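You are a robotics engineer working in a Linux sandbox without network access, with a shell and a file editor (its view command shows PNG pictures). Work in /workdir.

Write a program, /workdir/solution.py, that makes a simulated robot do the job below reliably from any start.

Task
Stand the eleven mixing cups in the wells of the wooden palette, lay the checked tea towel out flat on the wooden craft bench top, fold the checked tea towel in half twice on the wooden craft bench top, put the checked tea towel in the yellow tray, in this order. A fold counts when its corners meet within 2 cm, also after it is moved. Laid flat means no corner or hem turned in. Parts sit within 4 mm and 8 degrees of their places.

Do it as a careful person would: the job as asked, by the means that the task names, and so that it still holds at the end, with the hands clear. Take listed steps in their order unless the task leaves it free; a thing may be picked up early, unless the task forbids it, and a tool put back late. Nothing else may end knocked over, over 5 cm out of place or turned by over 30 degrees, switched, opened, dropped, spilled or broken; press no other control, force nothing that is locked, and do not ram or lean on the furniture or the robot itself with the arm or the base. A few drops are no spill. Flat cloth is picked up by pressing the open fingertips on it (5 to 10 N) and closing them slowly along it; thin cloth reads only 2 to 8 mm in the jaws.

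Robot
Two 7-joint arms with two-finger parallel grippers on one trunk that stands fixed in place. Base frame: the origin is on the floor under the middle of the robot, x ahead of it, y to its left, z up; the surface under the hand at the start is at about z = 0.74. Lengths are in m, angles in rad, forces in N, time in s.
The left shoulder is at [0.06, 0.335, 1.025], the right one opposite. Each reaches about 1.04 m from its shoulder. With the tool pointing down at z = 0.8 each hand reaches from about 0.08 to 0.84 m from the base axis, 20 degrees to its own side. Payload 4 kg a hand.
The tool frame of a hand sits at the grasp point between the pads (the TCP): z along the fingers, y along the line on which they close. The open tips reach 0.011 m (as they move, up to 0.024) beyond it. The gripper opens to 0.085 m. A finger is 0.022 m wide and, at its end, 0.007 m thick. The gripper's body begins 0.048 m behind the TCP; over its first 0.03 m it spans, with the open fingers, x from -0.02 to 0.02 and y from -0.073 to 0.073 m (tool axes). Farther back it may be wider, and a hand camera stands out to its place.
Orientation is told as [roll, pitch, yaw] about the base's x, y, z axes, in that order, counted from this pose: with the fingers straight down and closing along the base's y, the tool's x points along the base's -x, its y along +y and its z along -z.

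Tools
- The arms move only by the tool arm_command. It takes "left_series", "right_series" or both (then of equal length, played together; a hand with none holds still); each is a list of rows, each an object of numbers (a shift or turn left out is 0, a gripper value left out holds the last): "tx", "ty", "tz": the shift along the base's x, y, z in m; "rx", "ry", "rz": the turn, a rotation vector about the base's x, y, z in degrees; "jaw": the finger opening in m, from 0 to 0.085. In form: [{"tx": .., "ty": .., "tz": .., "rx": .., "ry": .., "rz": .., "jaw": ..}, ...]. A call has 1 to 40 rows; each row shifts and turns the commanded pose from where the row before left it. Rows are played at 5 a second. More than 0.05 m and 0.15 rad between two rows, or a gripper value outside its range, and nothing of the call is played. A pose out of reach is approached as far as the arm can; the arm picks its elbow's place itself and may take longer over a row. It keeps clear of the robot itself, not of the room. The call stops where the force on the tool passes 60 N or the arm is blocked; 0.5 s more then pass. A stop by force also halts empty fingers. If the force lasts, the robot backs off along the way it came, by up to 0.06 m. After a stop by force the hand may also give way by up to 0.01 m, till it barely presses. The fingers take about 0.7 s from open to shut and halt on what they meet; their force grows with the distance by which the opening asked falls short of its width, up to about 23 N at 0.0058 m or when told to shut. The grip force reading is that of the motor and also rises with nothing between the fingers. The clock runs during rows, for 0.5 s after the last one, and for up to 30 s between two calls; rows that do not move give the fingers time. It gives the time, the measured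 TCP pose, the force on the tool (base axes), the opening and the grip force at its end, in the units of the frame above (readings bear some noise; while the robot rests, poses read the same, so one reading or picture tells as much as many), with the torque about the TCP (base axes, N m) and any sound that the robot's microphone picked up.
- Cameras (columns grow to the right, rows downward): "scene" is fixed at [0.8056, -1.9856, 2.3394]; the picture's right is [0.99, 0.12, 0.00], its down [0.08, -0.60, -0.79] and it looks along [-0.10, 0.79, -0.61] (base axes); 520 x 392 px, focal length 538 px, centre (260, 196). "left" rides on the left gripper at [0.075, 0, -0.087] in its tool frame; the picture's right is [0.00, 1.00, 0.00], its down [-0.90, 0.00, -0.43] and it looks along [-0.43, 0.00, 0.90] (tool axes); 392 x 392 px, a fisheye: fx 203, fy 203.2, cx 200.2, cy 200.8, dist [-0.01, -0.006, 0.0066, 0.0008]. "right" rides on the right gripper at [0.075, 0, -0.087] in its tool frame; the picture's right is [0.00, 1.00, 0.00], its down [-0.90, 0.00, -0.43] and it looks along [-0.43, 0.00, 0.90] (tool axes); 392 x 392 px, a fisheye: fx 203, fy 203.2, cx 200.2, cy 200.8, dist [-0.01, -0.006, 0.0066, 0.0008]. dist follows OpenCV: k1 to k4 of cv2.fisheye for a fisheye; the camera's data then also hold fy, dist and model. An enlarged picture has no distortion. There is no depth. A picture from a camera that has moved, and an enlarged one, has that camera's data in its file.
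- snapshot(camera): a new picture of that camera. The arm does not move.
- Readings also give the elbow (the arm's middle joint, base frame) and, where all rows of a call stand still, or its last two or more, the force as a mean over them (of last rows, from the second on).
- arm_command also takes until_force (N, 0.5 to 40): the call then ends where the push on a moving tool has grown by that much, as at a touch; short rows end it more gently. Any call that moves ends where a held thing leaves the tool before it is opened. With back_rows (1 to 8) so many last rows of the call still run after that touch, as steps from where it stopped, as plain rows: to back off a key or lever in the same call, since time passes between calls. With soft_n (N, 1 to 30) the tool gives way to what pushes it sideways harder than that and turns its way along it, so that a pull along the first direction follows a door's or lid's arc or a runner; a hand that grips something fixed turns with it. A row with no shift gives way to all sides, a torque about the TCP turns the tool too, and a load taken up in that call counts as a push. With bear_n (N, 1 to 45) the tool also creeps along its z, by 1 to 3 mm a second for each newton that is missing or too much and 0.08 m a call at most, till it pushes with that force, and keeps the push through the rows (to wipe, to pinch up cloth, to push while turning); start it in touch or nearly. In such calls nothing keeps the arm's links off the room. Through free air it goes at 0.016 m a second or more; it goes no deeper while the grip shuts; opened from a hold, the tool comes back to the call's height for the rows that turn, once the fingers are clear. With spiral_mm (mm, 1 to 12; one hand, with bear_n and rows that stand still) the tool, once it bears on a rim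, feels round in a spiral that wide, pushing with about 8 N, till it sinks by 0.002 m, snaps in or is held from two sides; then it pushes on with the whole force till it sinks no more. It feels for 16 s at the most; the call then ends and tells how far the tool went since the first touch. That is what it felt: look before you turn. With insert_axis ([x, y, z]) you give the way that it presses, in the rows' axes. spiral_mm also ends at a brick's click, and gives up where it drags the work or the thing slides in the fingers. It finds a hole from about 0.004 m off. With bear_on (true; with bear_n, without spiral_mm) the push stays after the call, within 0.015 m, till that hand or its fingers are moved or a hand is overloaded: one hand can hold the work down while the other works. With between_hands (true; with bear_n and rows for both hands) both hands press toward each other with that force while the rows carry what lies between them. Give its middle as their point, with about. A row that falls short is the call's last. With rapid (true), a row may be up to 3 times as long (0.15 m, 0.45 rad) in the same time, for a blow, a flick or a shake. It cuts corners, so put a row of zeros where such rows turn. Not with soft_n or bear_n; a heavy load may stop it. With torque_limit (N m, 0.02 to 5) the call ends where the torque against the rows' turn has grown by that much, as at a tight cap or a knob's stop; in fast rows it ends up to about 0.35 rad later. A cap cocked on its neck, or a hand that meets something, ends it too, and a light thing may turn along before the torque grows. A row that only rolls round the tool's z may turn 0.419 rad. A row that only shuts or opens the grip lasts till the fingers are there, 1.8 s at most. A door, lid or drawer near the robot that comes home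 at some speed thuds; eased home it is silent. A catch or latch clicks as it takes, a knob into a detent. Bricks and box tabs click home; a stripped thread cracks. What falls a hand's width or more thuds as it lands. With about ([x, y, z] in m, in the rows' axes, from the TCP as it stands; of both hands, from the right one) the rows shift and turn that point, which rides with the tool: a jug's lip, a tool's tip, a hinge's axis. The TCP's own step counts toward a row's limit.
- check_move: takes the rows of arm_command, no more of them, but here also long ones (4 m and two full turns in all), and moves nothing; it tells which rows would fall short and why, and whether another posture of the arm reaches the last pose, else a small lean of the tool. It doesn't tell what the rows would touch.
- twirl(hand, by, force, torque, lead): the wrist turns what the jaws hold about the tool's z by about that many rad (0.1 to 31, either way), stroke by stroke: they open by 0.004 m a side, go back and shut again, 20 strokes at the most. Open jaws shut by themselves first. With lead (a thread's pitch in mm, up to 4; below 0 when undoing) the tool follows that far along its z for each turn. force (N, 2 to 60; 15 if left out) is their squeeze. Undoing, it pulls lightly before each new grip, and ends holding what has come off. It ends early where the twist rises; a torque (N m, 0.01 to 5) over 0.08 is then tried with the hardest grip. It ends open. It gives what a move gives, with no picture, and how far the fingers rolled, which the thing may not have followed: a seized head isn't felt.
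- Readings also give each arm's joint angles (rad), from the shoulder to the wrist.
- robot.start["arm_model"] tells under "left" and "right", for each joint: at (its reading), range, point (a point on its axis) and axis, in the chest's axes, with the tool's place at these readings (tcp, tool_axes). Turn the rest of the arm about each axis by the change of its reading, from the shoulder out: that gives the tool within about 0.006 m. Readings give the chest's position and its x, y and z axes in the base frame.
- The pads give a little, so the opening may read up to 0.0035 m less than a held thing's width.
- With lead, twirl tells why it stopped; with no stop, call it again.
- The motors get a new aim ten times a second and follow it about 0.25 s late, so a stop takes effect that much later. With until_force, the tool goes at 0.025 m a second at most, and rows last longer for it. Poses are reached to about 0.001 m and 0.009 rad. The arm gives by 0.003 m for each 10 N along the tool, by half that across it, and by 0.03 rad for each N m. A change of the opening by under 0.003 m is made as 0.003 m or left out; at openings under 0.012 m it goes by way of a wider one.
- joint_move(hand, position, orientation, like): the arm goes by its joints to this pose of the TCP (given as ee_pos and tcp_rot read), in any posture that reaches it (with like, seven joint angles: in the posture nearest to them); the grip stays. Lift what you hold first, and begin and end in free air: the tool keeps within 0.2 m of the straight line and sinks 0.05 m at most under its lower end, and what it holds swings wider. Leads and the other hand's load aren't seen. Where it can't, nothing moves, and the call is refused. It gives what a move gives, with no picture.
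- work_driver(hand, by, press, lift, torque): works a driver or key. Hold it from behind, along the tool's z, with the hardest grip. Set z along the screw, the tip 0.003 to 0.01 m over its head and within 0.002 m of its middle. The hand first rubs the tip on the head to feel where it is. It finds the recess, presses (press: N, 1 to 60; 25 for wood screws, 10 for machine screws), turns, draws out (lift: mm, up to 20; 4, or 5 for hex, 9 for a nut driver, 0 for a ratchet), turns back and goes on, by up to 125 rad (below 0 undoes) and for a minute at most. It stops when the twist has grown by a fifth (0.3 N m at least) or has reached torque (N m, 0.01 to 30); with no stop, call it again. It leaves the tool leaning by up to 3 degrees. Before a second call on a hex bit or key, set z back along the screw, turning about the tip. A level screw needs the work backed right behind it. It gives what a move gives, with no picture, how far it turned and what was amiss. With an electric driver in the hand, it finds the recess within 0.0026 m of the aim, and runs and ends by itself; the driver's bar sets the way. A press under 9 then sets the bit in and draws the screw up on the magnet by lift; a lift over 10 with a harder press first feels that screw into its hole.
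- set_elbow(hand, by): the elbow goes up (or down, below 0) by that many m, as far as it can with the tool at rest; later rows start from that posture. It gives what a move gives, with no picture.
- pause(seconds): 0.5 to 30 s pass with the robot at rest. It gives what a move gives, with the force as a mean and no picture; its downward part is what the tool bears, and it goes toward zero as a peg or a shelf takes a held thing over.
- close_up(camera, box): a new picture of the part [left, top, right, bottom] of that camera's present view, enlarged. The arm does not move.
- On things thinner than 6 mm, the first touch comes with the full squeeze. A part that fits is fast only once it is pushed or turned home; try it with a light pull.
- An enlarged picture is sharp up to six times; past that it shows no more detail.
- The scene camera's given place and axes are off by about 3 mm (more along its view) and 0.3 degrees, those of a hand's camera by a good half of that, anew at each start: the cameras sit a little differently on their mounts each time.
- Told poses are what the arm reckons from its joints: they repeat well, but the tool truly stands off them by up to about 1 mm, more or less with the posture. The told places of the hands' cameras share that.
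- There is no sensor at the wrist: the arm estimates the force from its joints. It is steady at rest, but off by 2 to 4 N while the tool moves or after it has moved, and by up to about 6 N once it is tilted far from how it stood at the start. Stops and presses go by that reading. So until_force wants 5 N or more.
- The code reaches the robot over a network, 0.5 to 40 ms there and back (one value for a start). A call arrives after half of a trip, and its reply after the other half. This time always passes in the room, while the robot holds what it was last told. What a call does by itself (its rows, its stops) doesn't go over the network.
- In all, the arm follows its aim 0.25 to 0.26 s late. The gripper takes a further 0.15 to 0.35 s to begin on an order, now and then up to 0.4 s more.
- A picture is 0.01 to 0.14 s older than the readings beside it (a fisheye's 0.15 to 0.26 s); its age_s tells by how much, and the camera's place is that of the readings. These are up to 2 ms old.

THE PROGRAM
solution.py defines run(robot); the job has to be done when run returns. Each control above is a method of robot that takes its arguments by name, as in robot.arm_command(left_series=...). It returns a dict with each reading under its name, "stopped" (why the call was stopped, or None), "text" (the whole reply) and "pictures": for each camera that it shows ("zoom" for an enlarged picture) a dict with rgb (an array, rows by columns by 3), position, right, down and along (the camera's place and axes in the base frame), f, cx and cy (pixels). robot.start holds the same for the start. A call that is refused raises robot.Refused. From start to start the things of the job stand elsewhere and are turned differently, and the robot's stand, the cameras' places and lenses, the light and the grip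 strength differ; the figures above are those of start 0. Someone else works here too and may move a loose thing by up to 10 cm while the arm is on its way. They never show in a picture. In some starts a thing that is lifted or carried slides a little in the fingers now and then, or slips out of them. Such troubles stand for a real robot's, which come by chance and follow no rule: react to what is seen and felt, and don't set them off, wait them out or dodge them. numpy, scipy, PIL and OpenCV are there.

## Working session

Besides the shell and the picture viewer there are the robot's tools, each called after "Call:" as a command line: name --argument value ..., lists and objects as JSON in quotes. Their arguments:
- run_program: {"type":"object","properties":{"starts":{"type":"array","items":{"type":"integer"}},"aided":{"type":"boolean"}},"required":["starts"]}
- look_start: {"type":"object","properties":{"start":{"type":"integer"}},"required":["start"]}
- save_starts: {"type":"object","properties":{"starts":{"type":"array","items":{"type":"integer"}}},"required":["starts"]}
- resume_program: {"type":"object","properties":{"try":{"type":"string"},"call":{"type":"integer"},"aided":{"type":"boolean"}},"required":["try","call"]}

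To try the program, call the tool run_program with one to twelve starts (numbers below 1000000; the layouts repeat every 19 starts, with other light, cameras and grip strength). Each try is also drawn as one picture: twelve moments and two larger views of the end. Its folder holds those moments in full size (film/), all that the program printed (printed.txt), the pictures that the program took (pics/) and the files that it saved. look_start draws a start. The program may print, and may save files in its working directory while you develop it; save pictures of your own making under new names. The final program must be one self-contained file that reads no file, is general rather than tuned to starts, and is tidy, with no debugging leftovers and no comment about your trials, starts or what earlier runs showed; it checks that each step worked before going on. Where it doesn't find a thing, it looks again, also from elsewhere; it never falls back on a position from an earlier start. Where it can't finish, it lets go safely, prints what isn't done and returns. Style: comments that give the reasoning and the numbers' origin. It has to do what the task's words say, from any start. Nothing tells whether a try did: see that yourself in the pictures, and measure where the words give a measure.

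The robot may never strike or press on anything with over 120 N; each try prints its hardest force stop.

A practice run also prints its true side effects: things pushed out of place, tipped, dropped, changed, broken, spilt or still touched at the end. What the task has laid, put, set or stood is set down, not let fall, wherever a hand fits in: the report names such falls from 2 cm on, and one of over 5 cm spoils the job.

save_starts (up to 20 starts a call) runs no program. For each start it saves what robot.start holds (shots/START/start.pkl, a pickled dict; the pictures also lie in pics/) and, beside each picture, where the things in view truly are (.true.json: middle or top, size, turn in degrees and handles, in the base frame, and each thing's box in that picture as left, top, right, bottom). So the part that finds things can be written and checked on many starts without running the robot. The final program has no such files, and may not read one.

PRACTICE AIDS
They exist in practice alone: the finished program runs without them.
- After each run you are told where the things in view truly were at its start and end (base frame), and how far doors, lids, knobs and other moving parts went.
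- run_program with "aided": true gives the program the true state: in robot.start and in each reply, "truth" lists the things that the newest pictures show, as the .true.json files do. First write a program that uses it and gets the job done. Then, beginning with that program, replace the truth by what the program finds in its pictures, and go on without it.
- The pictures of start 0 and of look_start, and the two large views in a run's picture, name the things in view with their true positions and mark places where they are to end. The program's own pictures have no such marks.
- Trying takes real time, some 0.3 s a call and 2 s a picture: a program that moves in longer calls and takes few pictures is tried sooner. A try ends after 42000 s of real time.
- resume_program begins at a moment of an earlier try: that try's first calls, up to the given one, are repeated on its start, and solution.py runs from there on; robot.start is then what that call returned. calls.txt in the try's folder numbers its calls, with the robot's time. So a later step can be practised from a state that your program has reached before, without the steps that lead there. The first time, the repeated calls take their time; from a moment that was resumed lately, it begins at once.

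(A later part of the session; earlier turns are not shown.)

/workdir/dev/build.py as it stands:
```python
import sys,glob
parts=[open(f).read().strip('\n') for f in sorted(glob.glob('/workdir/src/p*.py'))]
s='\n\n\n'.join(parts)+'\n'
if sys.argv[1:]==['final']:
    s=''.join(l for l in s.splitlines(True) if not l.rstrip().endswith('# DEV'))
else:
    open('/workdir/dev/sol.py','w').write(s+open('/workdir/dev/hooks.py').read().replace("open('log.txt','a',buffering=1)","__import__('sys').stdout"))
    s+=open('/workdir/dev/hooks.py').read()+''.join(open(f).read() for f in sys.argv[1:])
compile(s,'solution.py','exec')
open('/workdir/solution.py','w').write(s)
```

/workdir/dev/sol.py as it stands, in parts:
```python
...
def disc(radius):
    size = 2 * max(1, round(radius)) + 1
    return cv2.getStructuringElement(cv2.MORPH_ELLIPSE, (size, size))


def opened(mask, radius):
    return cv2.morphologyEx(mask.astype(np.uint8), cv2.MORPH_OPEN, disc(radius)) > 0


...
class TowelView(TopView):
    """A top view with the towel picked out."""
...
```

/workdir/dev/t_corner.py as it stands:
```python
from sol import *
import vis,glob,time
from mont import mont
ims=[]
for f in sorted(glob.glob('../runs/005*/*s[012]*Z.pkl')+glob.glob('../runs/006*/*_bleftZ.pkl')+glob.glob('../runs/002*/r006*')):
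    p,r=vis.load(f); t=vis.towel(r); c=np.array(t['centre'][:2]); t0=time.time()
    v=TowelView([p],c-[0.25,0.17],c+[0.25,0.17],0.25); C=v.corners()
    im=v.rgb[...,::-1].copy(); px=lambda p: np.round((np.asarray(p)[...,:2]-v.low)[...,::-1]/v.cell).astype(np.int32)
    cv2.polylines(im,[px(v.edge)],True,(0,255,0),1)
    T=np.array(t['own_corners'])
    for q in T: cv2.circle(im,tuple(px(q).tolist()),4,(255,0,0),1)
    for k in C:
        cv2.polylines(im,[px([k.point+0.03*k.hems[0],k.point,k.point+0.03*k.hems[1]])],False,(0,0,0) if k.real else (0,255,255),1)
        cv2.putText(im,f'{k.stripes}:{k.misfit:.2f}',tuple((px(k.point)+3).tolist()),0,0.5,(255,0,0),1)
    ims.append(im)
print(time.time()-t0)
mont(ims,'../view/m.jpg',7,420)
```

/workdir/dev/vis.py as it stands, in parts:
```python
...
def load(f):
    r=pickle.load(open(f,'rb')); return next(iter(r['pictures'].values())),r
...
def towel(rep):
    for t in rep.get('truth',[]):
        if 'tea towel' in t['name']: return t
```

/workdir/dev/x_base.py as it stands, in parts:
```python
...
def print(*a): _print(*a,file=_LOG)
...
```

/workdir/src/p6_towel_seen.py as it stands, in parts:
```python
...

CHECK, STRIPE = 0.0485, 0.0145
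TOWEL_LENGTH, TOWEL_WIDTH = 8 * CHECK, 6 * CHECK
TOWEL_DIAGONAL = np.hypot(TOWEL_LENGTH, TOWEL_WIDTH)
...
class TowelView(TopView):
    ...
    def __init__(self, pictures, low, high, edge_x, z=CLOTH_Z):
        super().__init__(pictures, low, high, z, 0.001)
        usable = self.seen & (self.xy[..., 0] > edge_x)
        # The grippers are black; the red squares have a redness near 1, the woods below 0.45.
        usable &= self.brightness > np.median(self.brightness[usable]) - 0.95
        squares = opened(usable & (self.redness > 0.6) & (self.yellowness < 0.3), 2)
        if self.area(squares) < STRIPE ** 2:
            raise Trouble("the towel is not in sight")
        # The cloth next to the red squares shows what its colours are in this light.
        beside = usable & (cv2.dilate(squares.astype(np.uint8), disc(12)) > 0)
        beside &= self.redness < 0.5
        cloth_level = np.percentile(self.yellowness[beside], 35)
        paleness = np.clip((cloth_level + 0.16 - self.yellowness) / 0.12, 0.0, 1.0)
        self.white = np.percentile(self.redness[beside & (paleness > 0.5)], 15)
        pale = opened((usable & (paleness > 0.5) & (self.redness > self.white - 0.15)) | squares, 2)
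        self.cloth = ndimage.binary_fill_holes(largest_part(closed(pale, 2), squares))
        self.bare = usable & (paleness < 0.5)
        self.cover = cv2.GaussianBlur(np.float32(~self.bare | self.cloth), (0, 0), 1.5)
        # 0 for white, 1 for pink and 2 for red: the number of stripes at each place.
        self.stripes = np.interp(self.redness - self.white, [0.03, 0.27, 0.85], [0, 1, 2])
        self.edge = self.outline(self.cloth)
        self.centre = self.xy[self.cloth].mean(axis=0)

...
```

```bash
cd /workdir; cat dev/vis.py dev/mont.py dev/kin.py dev/summ.py; python3 dev/summ.py | cut -c1-220 | head -50; ls runs/00[2-6]*/*.pkl | head -80
```

```text
import numpy as np,cv2,pickle,glob,json
from mont import mont
def project(pic,X):
    d=np.asarray(X,float)-pic['position']; x,y,z=d@pic['right'],d@pic['down'],d@pic['along']
    if pic.get('model')=='fisheye':
        r=np.hypot(x,y)+1e-12; t=np.arctan2(r,z); k=pic['dist']; s=t*(1+k[0]*t**2+k[1]*t**4+k[2]*t**6+k[3]*t**8)/r
        return np.stack([pic['cx']+pic['f']*x*s,pic['cy']+pic['fy']*y*s],-1)
    return np.stack([pic['cx']+pic['f']*x/z,pic['cy']+pic['f']*y/z],-1)
def ortho(pic,c,r,res,z=0.742):
    n=int(2*r/res); g=(np.arange(n)-n/2)*res
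    X=np.stack([*np.meshgrid(c[0]+g,c[1]+g,indexing='ij'),np.full((n,n),z)],-1)
    uv=project(pic,X).astype(np.float32)
    return cv2.remap(pic['rgb'],uv[...,0],uv[...,1],cv2.INTER_CUBIC)
def load(f):
    r=pickle.load(open(f,'rb')); return next(iter(r['pictures'].values())),r
def loadpng(f):
    p={k:(np.array(v) if isinstance(v,list) else v) for k,v in json.load(open(f[:-4]+'.json')).items()}; p['rgb']=cv2.imread(f)[...,::-1].copy(); return p
def towel(rep):
    for t in rep.get('truth',[]):
        if 'tea towel' in t['name']: return t
import sys,cv2,numpy as np,os
def mont(ims,out,cols=4,size=None,labels=None):
    ims=[cv2.imread(i) if isinstance(i,str) else i for i in ims]
    if size: ims=[cv2.resize(i,(int(i.shape[1]*size/i.shape[0]),size),interpolation=cv2.INTER_AREA) for i in ims]
    h=max(i.shape[0] for i in ims); w=max(i.shape[1] for i in ims); cols=min(cols,len(ims))
    M=np.zeros((h*((len(ims)+cols-1)//cols),w*cols,3),np.uint8)
    for k,i in enumerate(ims):
        if i.ndim==2: i=np.dstack([i]*3)
        y,x=(k//cols)*h,(k%cols)*w
        M[y:y+i.shape[0],x:x+i.shape[1]]=i
        if labels: cv2.putText(M,str(labels[k]),(x+3,y+13),0,0.45,(0,0,0),3);cv2.putText(M,str(labels[k]),(x+3,y+13),0,0.45,(0,255,0),1)
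    cv2.imwrite(out,M,[cv2.IMWRITE_JPEG_QUALITY,90])
if __name__=='__main__':
    cols,size=int(sys.argv[1]),int(sys.argv[2]); f=sys.argv[3:]
    mont(f,'/workdir/view/m.jpg',cols,size or None,[os.path.basename(x)[:-4] for x in f])
import pickle,numpy as np,json
from scipy.spatial.transform import Rotation as Rot
from scipy.optimize import least_squares
D=pickle.load(open('/workdir/shots/0/start.pkl','rb')); AM=D['arm_model']; CH=np.array(D['chest position'])
def fk(h,q,pts=False):
    m=AM[h]; R=np.eye(3); t=np.zeros(3); P=[]
    for a,p,d in zip(np.array(m['axis']),np.array(m['point']),np.array(q)-m['at']):
        P.append(R@p+t+CH)
        r=Rot.from_rotvec(a*d).as_matrix(); t=t+R@(p-r@p); R=R@r
    o=(R@m['tcp']+t+CH,R@np.array(m['tool_axes']).T)
    return o+(np.array(P),) if pts else o
def Rh(head,tilt=0,toward=0):
    a=np.radians(toward)
    return (Rot.from_rotvec([tilt*np.sin(a),-tilt*np.cos(a),0],degrees=True)*Rot.from_euler('z',head,degrees=True)).as_matrix()@np.diag([1.,-1,-1])
def ik(h,p,R,like):
    rg=np.array(AM[h]['range'])
    def f(q):
        a,b=fk(h,q); return np.r_[a-p,0.3*Rot.from_matrix(b@R.T).as_rotvec(),0.002*(q-like)]
    s=least_squares(f,like,bounds=(rg[:,0],rg[:,1])); return s.x,np.linalg.norm(s.fun[:6])
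def layout(s):
    T={}
    for c in('scene','left','right'):
        for t in json.load(open(f'/workdir/shots/{s}/pics/000_{c}.true.json'))['things']: T[t['name']]=t
    return T
if __name__=='__main__':
    import cv2
    from mont import mont
    for h,s in(('left',1),('right',-1)):
        for p in([0.42,0.3*s,1.0],[0.45,0.335*s,1.0],[0.5,0,1.25],[0.4,0,1.25],[0.2,0.33*s,0.78],[0.22,0.0,0.78]):
            q,e=ik(h,p,Rh(0),np.array([0,0.3,0,1.6,0,1.2,0])); print(h,p,q.round(2),round(e,4))
    print(fk('right',[0]*7,True))
    ims=[]
    for s in range(19):
        T=layout(s); im=np.zeros((300,420,3),np.uint8)
        def px(p): return (int(210-p[1]*280-30),int(300-(p[0]-0.1)*280))
        def rect(c,sz,yaw,col):
            a=np.radians(yaw); R=np.array([[np.cos(a),-np.sin(a)],[np.sin(a),np.cos(a)]])
            C=np.array([c[:2]+R@(np.array(sz[:2])*k/2) for k in([1,1],[1,-1],[-1,-1],[-1,1])])
            cv2.fillPoly(im,[np.array([px(p) for p in C])],col); return C
        b=np.array(T['cup board']['centre'])
        rect(b+[0.185,0.325,0],[1.39,0.79],-90,(120,170,200)); B=rect(b,[0.27,0.35],-90,(60,100,40)); Y=rect(np.array(T['towel tray']['top']),[0.22,0.27],T['towel tray']['yaw'],(0,200,240))
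        for k,c in enumerate(T['checked tea towel']['own_corners']): cv2.circle(im,px(c),3,(0,0,255),-1)
        for sg in(1,-1): cv2.circle(im,px([0.06,0.335*sg]),int(0.735*280),(255,0,0),1)
        ims.append(im); print(s,'edge',round(b[0]-0.21,3),'gap',B[:,1].max().round(3),Y[:,1].min().round(3),(Y[:,1].min()-B[:,1].max()).round(3))
    mont(ims,'/workdir/view/m.jpg',5,240,list(range(19)))
import json,pickle,sys,numpy as np
for s in range(19):
    th={}
    T=json.load(open(f'shots/{s}/pics/000_scene.true.json'))['things']
    d=pickle.load(open(f'shots/{s}/start.pkl','rb'))
    print('==',s,d['left_ee_pos'],d['right_ee_pos'],d['chest position'],'scene',d['pictures']['scene']['position'],d['pictures']['scene']['f'])
    cups=[t for t in T if 'cup' in t['name'] and 'board' not in t['name']]
    print(' cups',len(cups),cups[0]['size'],[(t['centre'],t['tilt']) for t in cups if t['tilt']>3], set(t['centre'][2] for t in cups if t['tilt']<=3))
    for t in T:
        if t not in cups:
            print('  ',{k:v for k,v in t.items() if k not in('box','corners')})
== 0 [0.4262, 0.173, 1.0831] [0.474, -0.2664, 1.0145] [-0.0001, 0.0, 1.0248] scene [ 0.8056 -1.9856  2.3394] 538.5
 cups 11 [0.034, 0.032, 0.026] [([0.354, -0.295, 0.756], 89), ([0.587, -0.161, 0.756], 87)] {0.764}
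   {'name': 'checked tea towel', 'centre': [0.595, -0.036, 0.759], 'top_z': 0.802, 'own_corners': [[0.561, -0.076, 0.741], [0.527, 0.037, 0.741], [0.594, 0.078, 0.742], [0.683, -0.137, 0.741]], 'lies_open': 0.3}
   {'name': 'wooden craft bench top', 'top': [0.745, -0.005, 0.74], 'size': [1.39, 0.79], 'yaw': -90.0}
   {'name': 'towel tray', 'top': [0.608, 0.261, 0.744], 'size': [0.214, 0.264], 'yaw': -85.0}
   {'name': 'cup board', 'centre': [0.56, -0.33, 0.748], 'size': [0.27, 0.35, 0.016], 'yaw': -90.0, 'tilt': 0, 'foot_top_z': [0.74, 0.756]}
   {'name': 'wooden palette', 'centre': [0.65, -0.33, 0.758], 'size': [0.21, 0.148, 0.014], 'yaw': -90.0, 'tilt': 0, 'foot_top_z': [0.751, 0.765]}
== 1 [0.4568, 0.053, 0.9992] [0.464, -0.2831, 1.098] [-0.0, -0.0001, 1.0248] scene [ 0.8719 -2.0635  2.3058] 538.5
 cups 11 [0.034, 0.032, 0.026] [([0.608, -0.579, 0.758], 30), ([0.355, -0.315, 0.756], 89)] {0.764}
   {'name': 'checked tea towel', 'centre': [0.646, -0.134, 0.757], 'top_z': 0.791, 'own_corners': [[0.622, -0.179, 0.741], [0.564, -0.06, 0.741], [0.603, -0.065, 0.759], [0.772, -0.184, 0.741]], 'lies_open': 0.29}
   {'name': 'wooden craft bench top', 'top': [0.745, -0.105, 0.74], 'size': [1.39, 0.79], 'yaw': -90.0}
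   {'name': 'towel tray', 'top': [0.544, 0.139, 0.744], 'size': [0.214, 0.264], 'yaw': -90.0}
   {'name': 'yellow tray', 'centre': [0.544, 0.139, 0.752], 'size': [0.22, 0.27, 0.024], 'yaw': -90.0, 'tilt': 0, 'foot_top_z': [0.74, 0.764]}
   {'name': 'cup board', 'centre': [0.56, -0.43, 0.748], 'size': [0.27, 0.35, 0.016], 'yaw': -90.0, 'tilt': 0, 'foot_top_z': [0.74, 0.756]}
== 2 [0.3749, 0.0314, 1.0581] [0.46, -0.4054, 1.0215] [-0.0, -0.0, 1.0248] scene [0.8606 0.1553 2.2255] 454.7
 cups 11 [0.034, 0.032, 0.026] [] {0.764}
   {'name': 'checked tea towel', 'centre': [0.599, -0.192, 0.761], 'top_z': 0.81, 'own_corners': [[0.572, -0.221, 0.741], [0.534, -0.13, 0.776], [0.591, -0.073, 0.741], [0.679, -0.294, 0.741]], 'lies_open': 0.28}
   {'name': 'wooden craft bench top', 'top': [0.695, -0.155, 0.74], 'size': [1.39, 0.79], 'yaw': -90.0}
   {'name': 'towel tray', 'top': [0.519, 0.185, 0.744], 'size': [0.214, 0.264], 'yaw': -82.0}
   {'name': 'cup board', 'centre': [0.51, -0.48, 0.748], 'size': [0.27, 0.35, 0.016], 'yaw': -90.0, 'tilt': 0, 'foot_top_z': [0.74, 0.756]}
   {'name': 'wooden palette', 'centre': [0.6, -0.48, 0.758], 'size': [0.21, 0.148, 0.014], 'yaw': -90.0, 'tilt': 0, 'foot_top_z': [0.751, 0.765]}
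== 3 [0.4518, 0.0861, 1.086] [0.4679, -0.2764, 1.0605] [0.0, 0.0, 1.0248] scene [1.0198 0.0326 2.2601] 538.5
 cups 11 [0.034, 0.032, 0.026] [([0.558, -0.28, 0.758], 28)] {0.764}
   {'name': 'checked tea towel', 'centre': [0.65, -0.147, 0.76], 'top_z': 0.804, 'own_corners': [[0.618, -0.178, 0.741], [0.562, -0.067, 0.756], [0.619, -0.065, 0.742], [0.757, -0.226, 0.741]], 'lies_open': 0.31}
   {'name': 'wooden craft bench top', 'top': [0.745, -0.105, 0.74], 'size': [1.39, 0.79], 'yaw': -90.0}
   {'name': 'towel tray', 'top': [0.588, 0.241, 0.744], 'size': [0.214, 0.264], 'yaw': -85.0}
   {'name': 'cup board', 'centre': [0.56, -0.43, 0.748], 'size': [0.27, 0.35, 0.016], 'yaw': -90.0, 'tilt': 0, 'foot_top_z': [0.74, 0.756]}
   {'name': 'wooden palette', 'centre': [0.65, -0.43, 0.758], 'size': [0.21, 0.148, 0.014], 'yaw': -90.0, 'tilt': 0, 'foot_top_z': [0.751, 0.765]}
== 4 [0.4363, 0.1463, 1.0638] [0.4562, -0.2958, 1.029] [-0.0, 0.0001, 1.0247] scene [0.9656 0.1452 2.2712] 449.0
 cups 11 [0.034, 0.032, 0.026] [([0.355, -0.293, 0.756], 89)] {0.764}
   {'name': 'checked tea towel', 'centre': [0.58, -0.103, 0.755], 'top_z': 0.795, 'own_corners': [[0.546, -0.114, 0.741], [0.549, 0.009, 0.742], [0.574, -0.009, 0.766], [0.675, -0.221, 0.741]], 'lies_open': 0.31}
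   {'name': 'wooden craft bench top', 'top': [0.745, -0.055, 0.74], 'size': [1.39, 0.79], 'yaw': -90.0}
   {'name': 'towel tray', 'top': [0.562, 0.213, 0.744], 'size': [0.214, 0.264], 'yaw': -103.0}
   {'name': 'cup board', 'centre': [0.56, -0.38, 0.748], 'size': [0.27, 0.35, 0.016], 'yaw': -90.0, 'tilt': 0, 'foot_top_z': [0.74, 0.756]}
   {'name': 'wooden palette', 'centre': [0.65, -0.38, 0.758], 'size': [0.21, 0.148, 0.014], 'yaw': -90.0, 'tilt': 0, 'foot_top_z': [0.751, 0.765]}
== 5 [0.4439, 0.1181, 1.0354] [0.4596, -0.2905, 1.0412] [0.0001, -0.0, 1.0248] scene [-1.6943 -1.9467  2.1973] 538.5
 cups 11 [0.034, 0.032, 0.026] [] {0.764}
   {'name': 'checked tea towel', 'centre': [0.54, -0.084, 0.758], 'top_z': 0.8, 'own_corners': [[0.523, -0.113, 0.741], [0.479, 0.004, 0.741], [0.54, 0.028, 0.741], [0.642, -0.193, 0.741]], 'lies_open': 0.28}
   {'name': 'wooden craft bench top', 'top': [0.695, -0.105, 0.74], 'size': [1.39, 0.79], 'yaw': -90.0}
   {'name': 'towel tray', 'top': [0.502, 0.22, 0.744], 'size': [0.214, 0.264], 'yaw': -77.0}
   {'name': 'yellow tray', 'centre': [0.502, 0.22, 0.752], 'size': [0.22, 0.27, 0.024], 'yaw': -77.0, 'tilt': 0, 'foot_top_z': [0.74, 0.764]}
   {'name': 'cup board', 'centre': [0.51, -0.43, 0.748], 'size': [0.27, 0.35, 0.016], 'yaw': -90.0, 'tilt': 0, 'foot_top_z': [0.74, 0.756]}
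== 6 [0.4961, 0.2194, 1.0176] [0.4322, -0.1569, 1.0581] [-0.0001, 0.0001, 1.0247] scene [0.8593 0.3648 2.2292] 452.0
 cups 11 [0.034, 0.032, 0.026] [([0.37, -0.241, 0.758], 28), ([0.459, -0.493, 0.756], 87)] {0.764}
   {'name': 'checked tea towel', 'centre': [0.577, -0.058, 0.756], 'top_z': 0.797, 'own_corners': [[0.531, -0.104, 0.741], [0.517, 0.024, 0.741], [0.614, 0.052, 0.741], [0.62, -0.138, 0.741]], 'lies_open': 0.29}
   {'name': 'wooden craft bench top', 'top': [0.745, -0.005, 0.74], 'size': [1.39, 0.79], 'yaw': -90.0}
   {'name': 'towel tray', 'top': [0.552, 0.279, 0.744], 'size': [0.214, 0.264], 'yaw': -86.0}
   {'name': 'yellow tray', 'centre': [0.552, 0.279, 0.752], 'size': [0.22, 0.27, 0.024], 'yaw': -86.0, 'tilt': 0, 'foot_top_z': [0.74, 0.764]}
   {'name': 'cup board', 'centre': [0.56, -0.33, 0.748], 'size': [0.27, 0.35, 0.016], 'yaw': -90.0, 'tilt': 0, 'foot_top_z': [0.74, 0.756]}
== 7 [0.5385, 0.0738, 1.0227] [0.5437, -0.3402, 1.0069] [-0.0001, 0.0001, 1.0246] scene [0.6152 0.4745 2.1747] 446.5
runs/002_start0/r001_right.pkl
runs/002_start0/r002_rightZ.pkl
runs/002_start0/r003_right.pkl
runs/002_start0/r004_rightZ.pkl
runs/002_start0/r005_right.pkl
runs/002_start0/r006_rightZ.pkl
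runs/002_start0/r007_right.pkl
runs/002_start0/r008_rightZ.pkl
runs/002_start0/r009_right.pkl
runs/002_start0/r010_rightZ.pkl
runs/002_start0/r011_sceneZ.pkl
runs/003_start0/r001_right.pkl
runs/003_start0/r002_rightZ.pkl
runs/003_start0/r003_left.pkl
runs/003_start0/r004_leftZ.pkl
runs/003_start0/r005_sceneZ.pkl
runs/003_start0/r006_sceneZ.pkl
runs/003_start0/r007_sceneZ.pkl
runs/004_start17/r001_left.pkl
runs/004_start17/r002_sceneZ.pkl
runs/004_start17/r003_left.pkl
runs/004_start17/r004_right.pkl
runs/004_start2/r001_left.pkl
runs/004_start2/r002_sceneZ.pkl
runs/004_start2/r003_left.pkl
runs/004_start2/r004_right.pkl
runs/004_start3/r001_left.pkl
runs/004_start3/r002_sceneZ.pkl
runs/004_start3/r003_left.pkl
runs/004_start3/r004_right.pkl
runs/004_start5/r001_left.pkl
runs/004_start5/r002_sceneZ.pkl
runs/004_start5/r003_left.pkl
runs/004_start5/r004_right.pkl
runs/005_start14/r001_s0right.pkl
runs/005_start14/r002_s0rightZ.pkl
runs/005_start14/r003_s1left.pkl
runs/005_start14/r004_s1leftZ.pkl
runs/005_start14/r005_sceneZ.pkl
runs/005_start14/r006_s2left.pkl
runs/005_start14/r007_s2leftZ.pkl
runs/005_start16/r001_s0right.pkl
runs/005_start16/r002_s0rightZ.pkl
runs/005_start16/r003_s1left.pkl
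runs/005_start16/r004_s1leftZ.pkl
runs/005_start16/r005_sceneZ.pkl
runs/005_start16/r006_s2left.pkl
runs/005_start16/r007_s2leftZ.pkl
runs/005_start18/r001_s0right.pkl
runs/005_start18/r002_s0rightZ.pkl
runs/005_start18/r003_s1left.pkl
runs/005_start18/r004_s1leftZ.pkl
runs/005_start18/r005_sceneZ.pkl
runs/005_start18/r006_s2left.pkl
runs/005_start18/r007_s2leftZ.pkl
runs/005_start2/r001_s0right.pkl
runs/005_start2/r002_s0rightZ.pkl
runs/005_start2/r003_s1left.pkl
runs/005_start2/r004_s1leftZ.pkl
runs/005_start2/r005_sceneZ.pkl
runs/005_start2/r006_s2left.pkl
runs/005_start2/r007_s2leftZ.pkl
runs/005_start5/r001_s0right.pkl
runs/005_start5/r002_s0rightZ.pkl
runs/005_start5/r003_s1left.pkl
runs/005_start5/r004_s1leftZ.pkl
runs/005_start5/r005_sceneZ.pkl
runs/005_start5/r006_s2left.pkl
runs/005_start5/r007_s2leftZ.pkl
runs/005_start9/r001_s0right.pkl
runs/005_start9/r002_s0rightZ.pkl
runs/005_start9/r003_s1left.pkl
runs/005_start9/r004_s1leftZ.pkl
runs/005_start9/r005_sceneZ.pkl
runs/005_start9/r006_s2left.pkl
runs/005_start9/r007_s2leftZ.pkl
runs/006_start18/r001_scene.pkl
runs/006_start18/r002_aleft.pkl
runs/006_start18/r003_aleftZ.pkl
runs/006_start18/r004_leftZ.pklException ignored on flushing sys.stdout:
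BrokenPipeError: [Errno 32] Broken pipe
```

View /workdir/view/m.jpg

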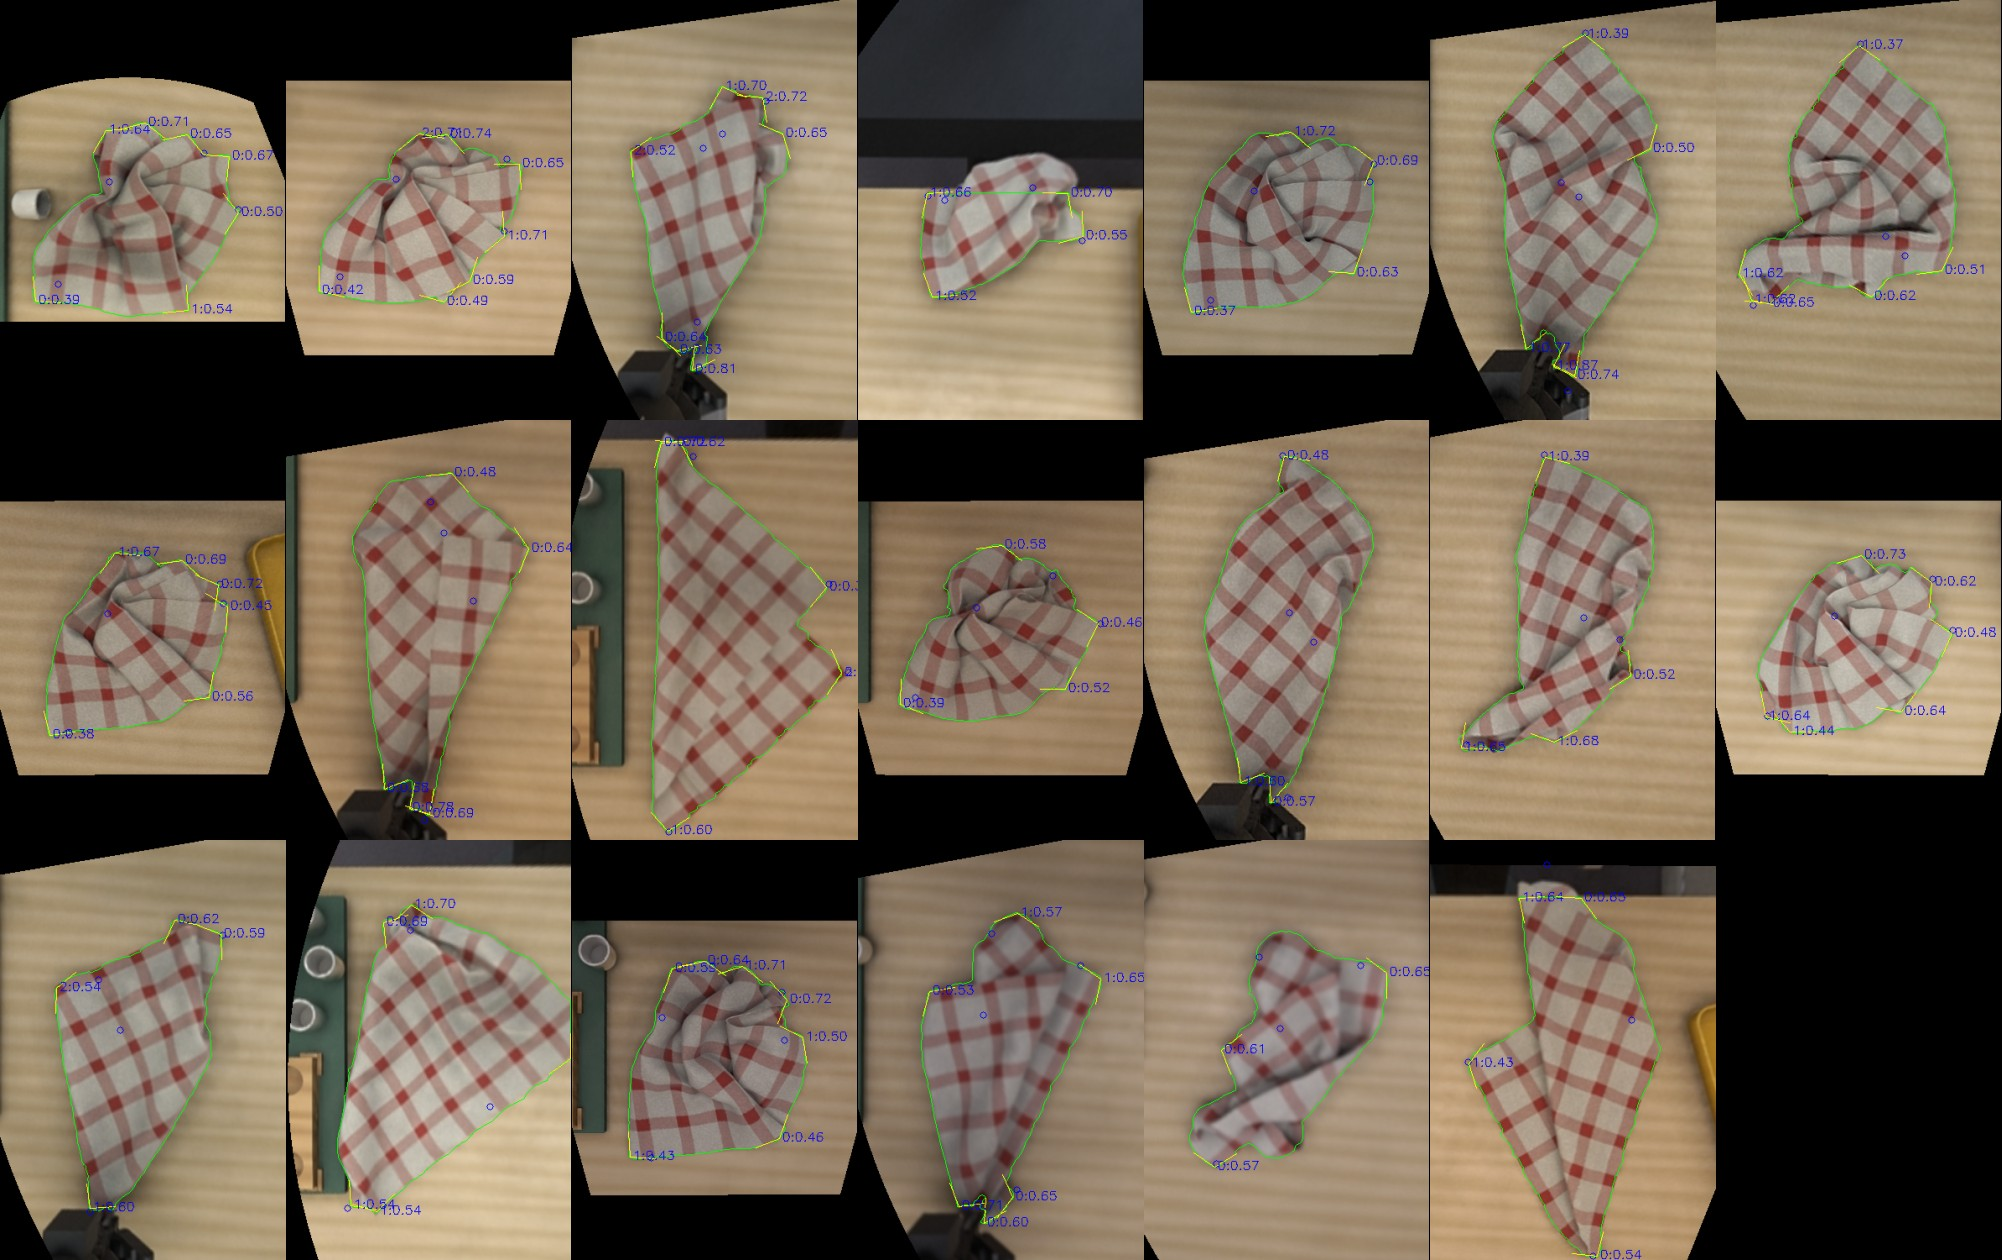

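```bash
cd /workdir/dev; cat > t_pat.py <<'E'
from sol import *
import vis
p,r=vis.load('../runs/005_start18/r007_s2leftZ.pkl'); t=vis.towel(r); print(t); c=np.array(t['centre'][:2])
v=TowelView([p],c-[0.25,0.17],c+[0.25,0.2],0.25)
T=np.array(t['own_corners'])
im=cv2.resize(v.rgb[...,::-1],None,fx=2,fy=2,interpolation=cv2.INTER_CUBIC)
st=cv2.resize(np.uint8(np.clip(v.stripes*120,0,255)),None,fx=2,fy=2)
for q in T: cv2.circle(im,tuple(np.round((q[:2]-v.low)[::-1]*2000).astype(int).tolist()),5,(255,0,0),1)
cv2.imwrite('../view/m.jpg',np.hstack([im,np.dstack([st]*3)]))
sq=opened(v.cloth&(v.redness>0.6),2); l,n=ndimage.label(sq); C=np.array(ndimage.center_of_mass(sq,l,range(1,n+1)))*0.001+v.low
D=np.linalg.norm(C[:,None]-C,axis=2); print(np.sort(D[(D>0.03)&(D<0.06)])[::2]); print(np.sqrt(ndimage.sum(sq,l,range(1,n+1))))
print(np.histogram((v.redness-v.white)[v.cloth],np.arange(-0.1,1.3,0.05)))
E
python3 t_pat.py
```

```text
{'name': 'checked tea towel', 'centre': [0.476, -0.137, 0.746], 'corners': [[0.421, -0.001, 0.741], [0.261, -0.186, 0.775], [0.716, -0.192, 0.747], [0.536, 0.012, 0.741]], 'top_z': 0.776, 'own_corners': [[0.526, 0.022, 0.747], [0.269, -0.163, 0.76], [0.421, -0.001, 0.741], [0.716, -0.192, 0.747]], 'lies_open': 0.53}
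[0.0392 0.041  0.0414 0.0437 0.0443 0.0451 0.0452 0.0453 0.0464 0.0466 0.0467 0.0469 0.0471 0.0473 0.0475 0.0476 0.0477 0.0477 0.0477 0.0478 0.048  0.048  0.0481 0.0482 0.0482 0.0483 0.0485 0.0486
 0.0486 0.0487 0.0488 0.0489 0.0493 0.0493 0.0498 0.0498 0.0534 0.0586]
[10.0995 11.0454 11.4455 12.3693 11.1355  9.5394 11.2694 11.0454 12.6095 12.4097 11.4018 10.4881 11.7473 12.2882 11.9164  9.5394 11.3137 11.1803 11.      9.434  12.1655 11.2694  4.1231 11.5758
 11.225  12.49   12.2882]
(array([ 4783, 21341,  6962,  6883, 13606,  2508,  1136,   798,   623,   524,   475,   448,   424,   459,   449,   487,   607,   618,    94,     0,     0,     0,     0,     0,     0,     0,     0]), array([-0.1 , -0.05,  0.  ,  0.05,  0.1 ,  0.15,  0.2 ,  0.25,  0.3 ,  0.35,  0.4 ,  0.45,  0.5 ,  0.55,  0.6 ,  0.65,  0.7 ,  0.75,  0.8 ,  0.85,  0.9 ,  0.95,  1.  ,  1.05,  1.1 ,  1.15,  1.2 ,
        1.25]))
```

View /workdir/view/m.jpg

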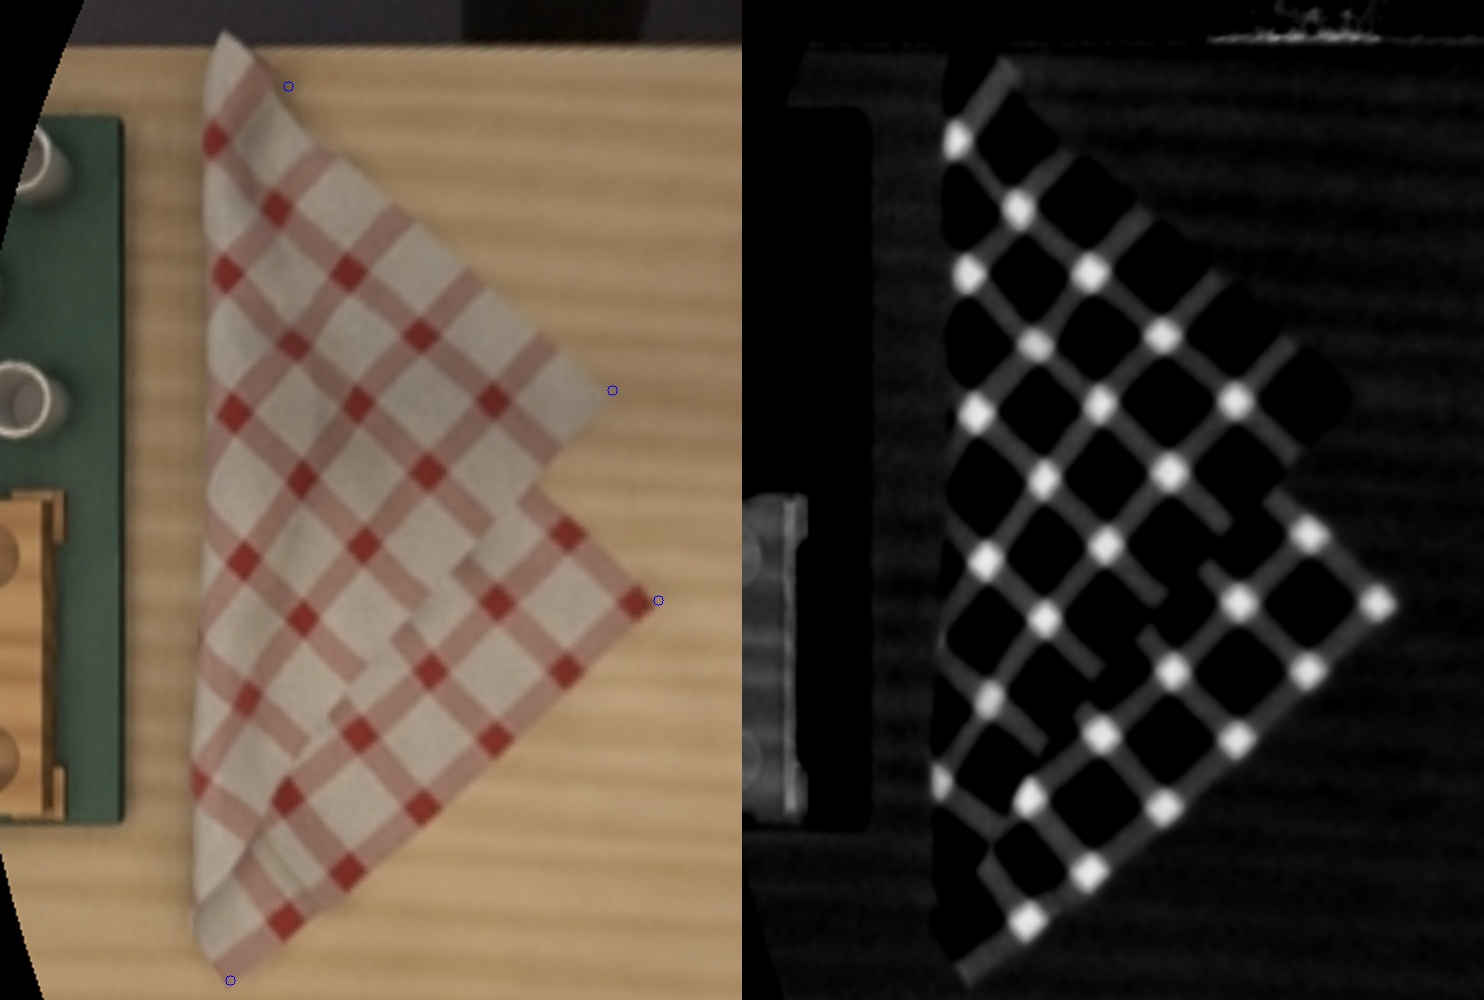

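```bash
cd /workdir/dev; cat > t_pat.py <<'E'
from sol import *
import vis,glob
for f in sorted(glob.glob('../runs/005*/*s[012]*Z.pkl')+glob.glob('../runs/006*/*_bleftZ.pkl')+glob.glob('../runs/002*/r006*')):
    p,r=vis.load(f); t=vis.towel(r); c=np.array(t['centre'][:2])
    v=TowelView([p],c-[0.25,0.17],c+[0.25,0.17],0.25)
    g=np.hypot(*np.gradient(cv2.GaussianBlur(v.redness,(0,0),1))); m=(cv2.erode(v.cloth.astype(np.uint8),disc(3))>0)
    R=v.redness[m]; k=np.percentile(R,[25,75,99.5]); k0=k.copy(); R=v.redness[m&(g<0.012)]
    for _ in range(10):
        a=np.abs(R[:,None]-k).argmin(1); k=np.array([np.median(R[a==i]) if (a==i).any() else k[i] for i in range(3)])
    print(f[8:],k0.round(2),(k-[0,k[0],k[0]]).round(3),round(v.white,3),round(p['f']/np.linalg.norm(p['position']-[*c,0.74])))
E
python3 t_pat.py
```

```text
002_start0/r006_rightZ.pkl [0.04 0.2  0.85] [0.037 0.164 0.801] 0.058 892
005_start14/r002_s0rightZ.pkl [0.06 0.22 0.92] [0.061 0.162 0.844] 0.08 904
005_start14/r004_s1leftZ.pkl [0.03 0.18 0.86] [0.019 0.163 0.849] 0.067 377
005_start14/r007_s2leftZ.pkl [0.02 0.18 0.79] [0.016 0.162 0.804] 0.08 365
005_start16/r002_s0rightZ.pkl [0.02 0.19 0.88] [0.018 0.178 0.858] 0.028 898
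005_start16/r004_s1leftZ.pkl [0.03 0.19 0.84] [0.022 0.168 0.806] 0.06 378
005_start16/r007_s2leftZ.pkl [0.03 0.19 0.86] [0.021 0.166 0.832] 0.054 386
005_start18/r002_s0rightZ.pkl [0.06 0.24 0.93] [0.062 0.183 0.848] 0.073 895
005_start18/r004_s1leftZ.pkl [0.1  0.26 0.92] [0.092 0.176 0.839] 0.128 370
005_start18/r007_s2leftZ.pkl [0.1  0.26 0.91] [0.093 0.172 0.83 ] 0.135 322
005_start2/r002_s0rightZ.pkl [0.1  0.27 0.96] [0.101 0.178 0.803] 0.109 896
005_start2/r004_s1leftZ.pkl [0.06 0.24 0.91] [0.058 0.178 0.84 ] 0.092 373
005_start2/r007_s2leftZ.pkl [0.07 0.23 0.9 ] [0.057 0.167 0.826] 0.093 370
005_start5/r002_s0rightZ.pkl [0.04 0.19 0.89] [0.033 0.166 0.857] 0.052 904
005_start5/r004_s1leftZ.pkl [0.03 0.19 0.86] [0.02  0.167 0.843] 0.07 369
005_start5/r007_s2leftZ.pkl [0.03 0.18 0.82] [0.025 0.157 0.803] 0.071 324
005_start9/r002_s0rightZ.pkl [0.07 0.24 0.94] [0.064 0.179 0.868] 0.078 898
005_start9/r004_s1leftZ.pkl [0.05 0.21 0.84] [0.043 0.168 0.82 ] 0.11 369
005_start9/r007_s2leftZ.pkl [0.05 0.2  0.77] [0.044 0.157 0.737] 0.119 373
006_start18/r011_bleftZ.pkl [0.1  0.27 0.95] [0.094 0.174 0.853] 0.126 492
```

```bash
cd /workdir; python3 - <<'E'
f='src/p6_towel_seen.py'; s=open(f).read()
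s=s.replace("CHECK, STRIPE = 0.0485, 0.0145\nTOWEL_LENGTH, TOWEL_WIDTH = 8 * CHECK, 6 * CHECK","CHECK, STRIPE = 0.0478, 0.012\nTOWEL_LENGTH, TOWEL_WIDTH = 8 * CHECK, 6 * CHECK")
s=s.replace("""        self.white = np.percentile(self.redness[beside & (paleness > 0.5)], 15)
        pale = opened((usable & (paleness > 0.5) & (self.redness > self.white - 0.15)) | squares, 2)
""","""        pale = usable & (paleness > 0.5)
        pale &= self.redness > np.percentile(self.redness[beside & pale], 15) - 0.17  # not green
        pale = opened(pale | squares, 2)
""")
s=s.replace("""        self.stripes = np.interp(self.redness - self.white, [0.03, 0.27, 0.85], [0, 1, 2])""","""        white = np.percentile(self.redness[self.cloth], 25)
        self.stripes = np.interp(self.redness - white, [0.0, 0.165, 0.8], [0, 1, 2])""")
open(f,'w').write(s)
E
python3 dev/build.py; cd dev; python3 t_corner.py
```

```text
0.29119205474853516
```

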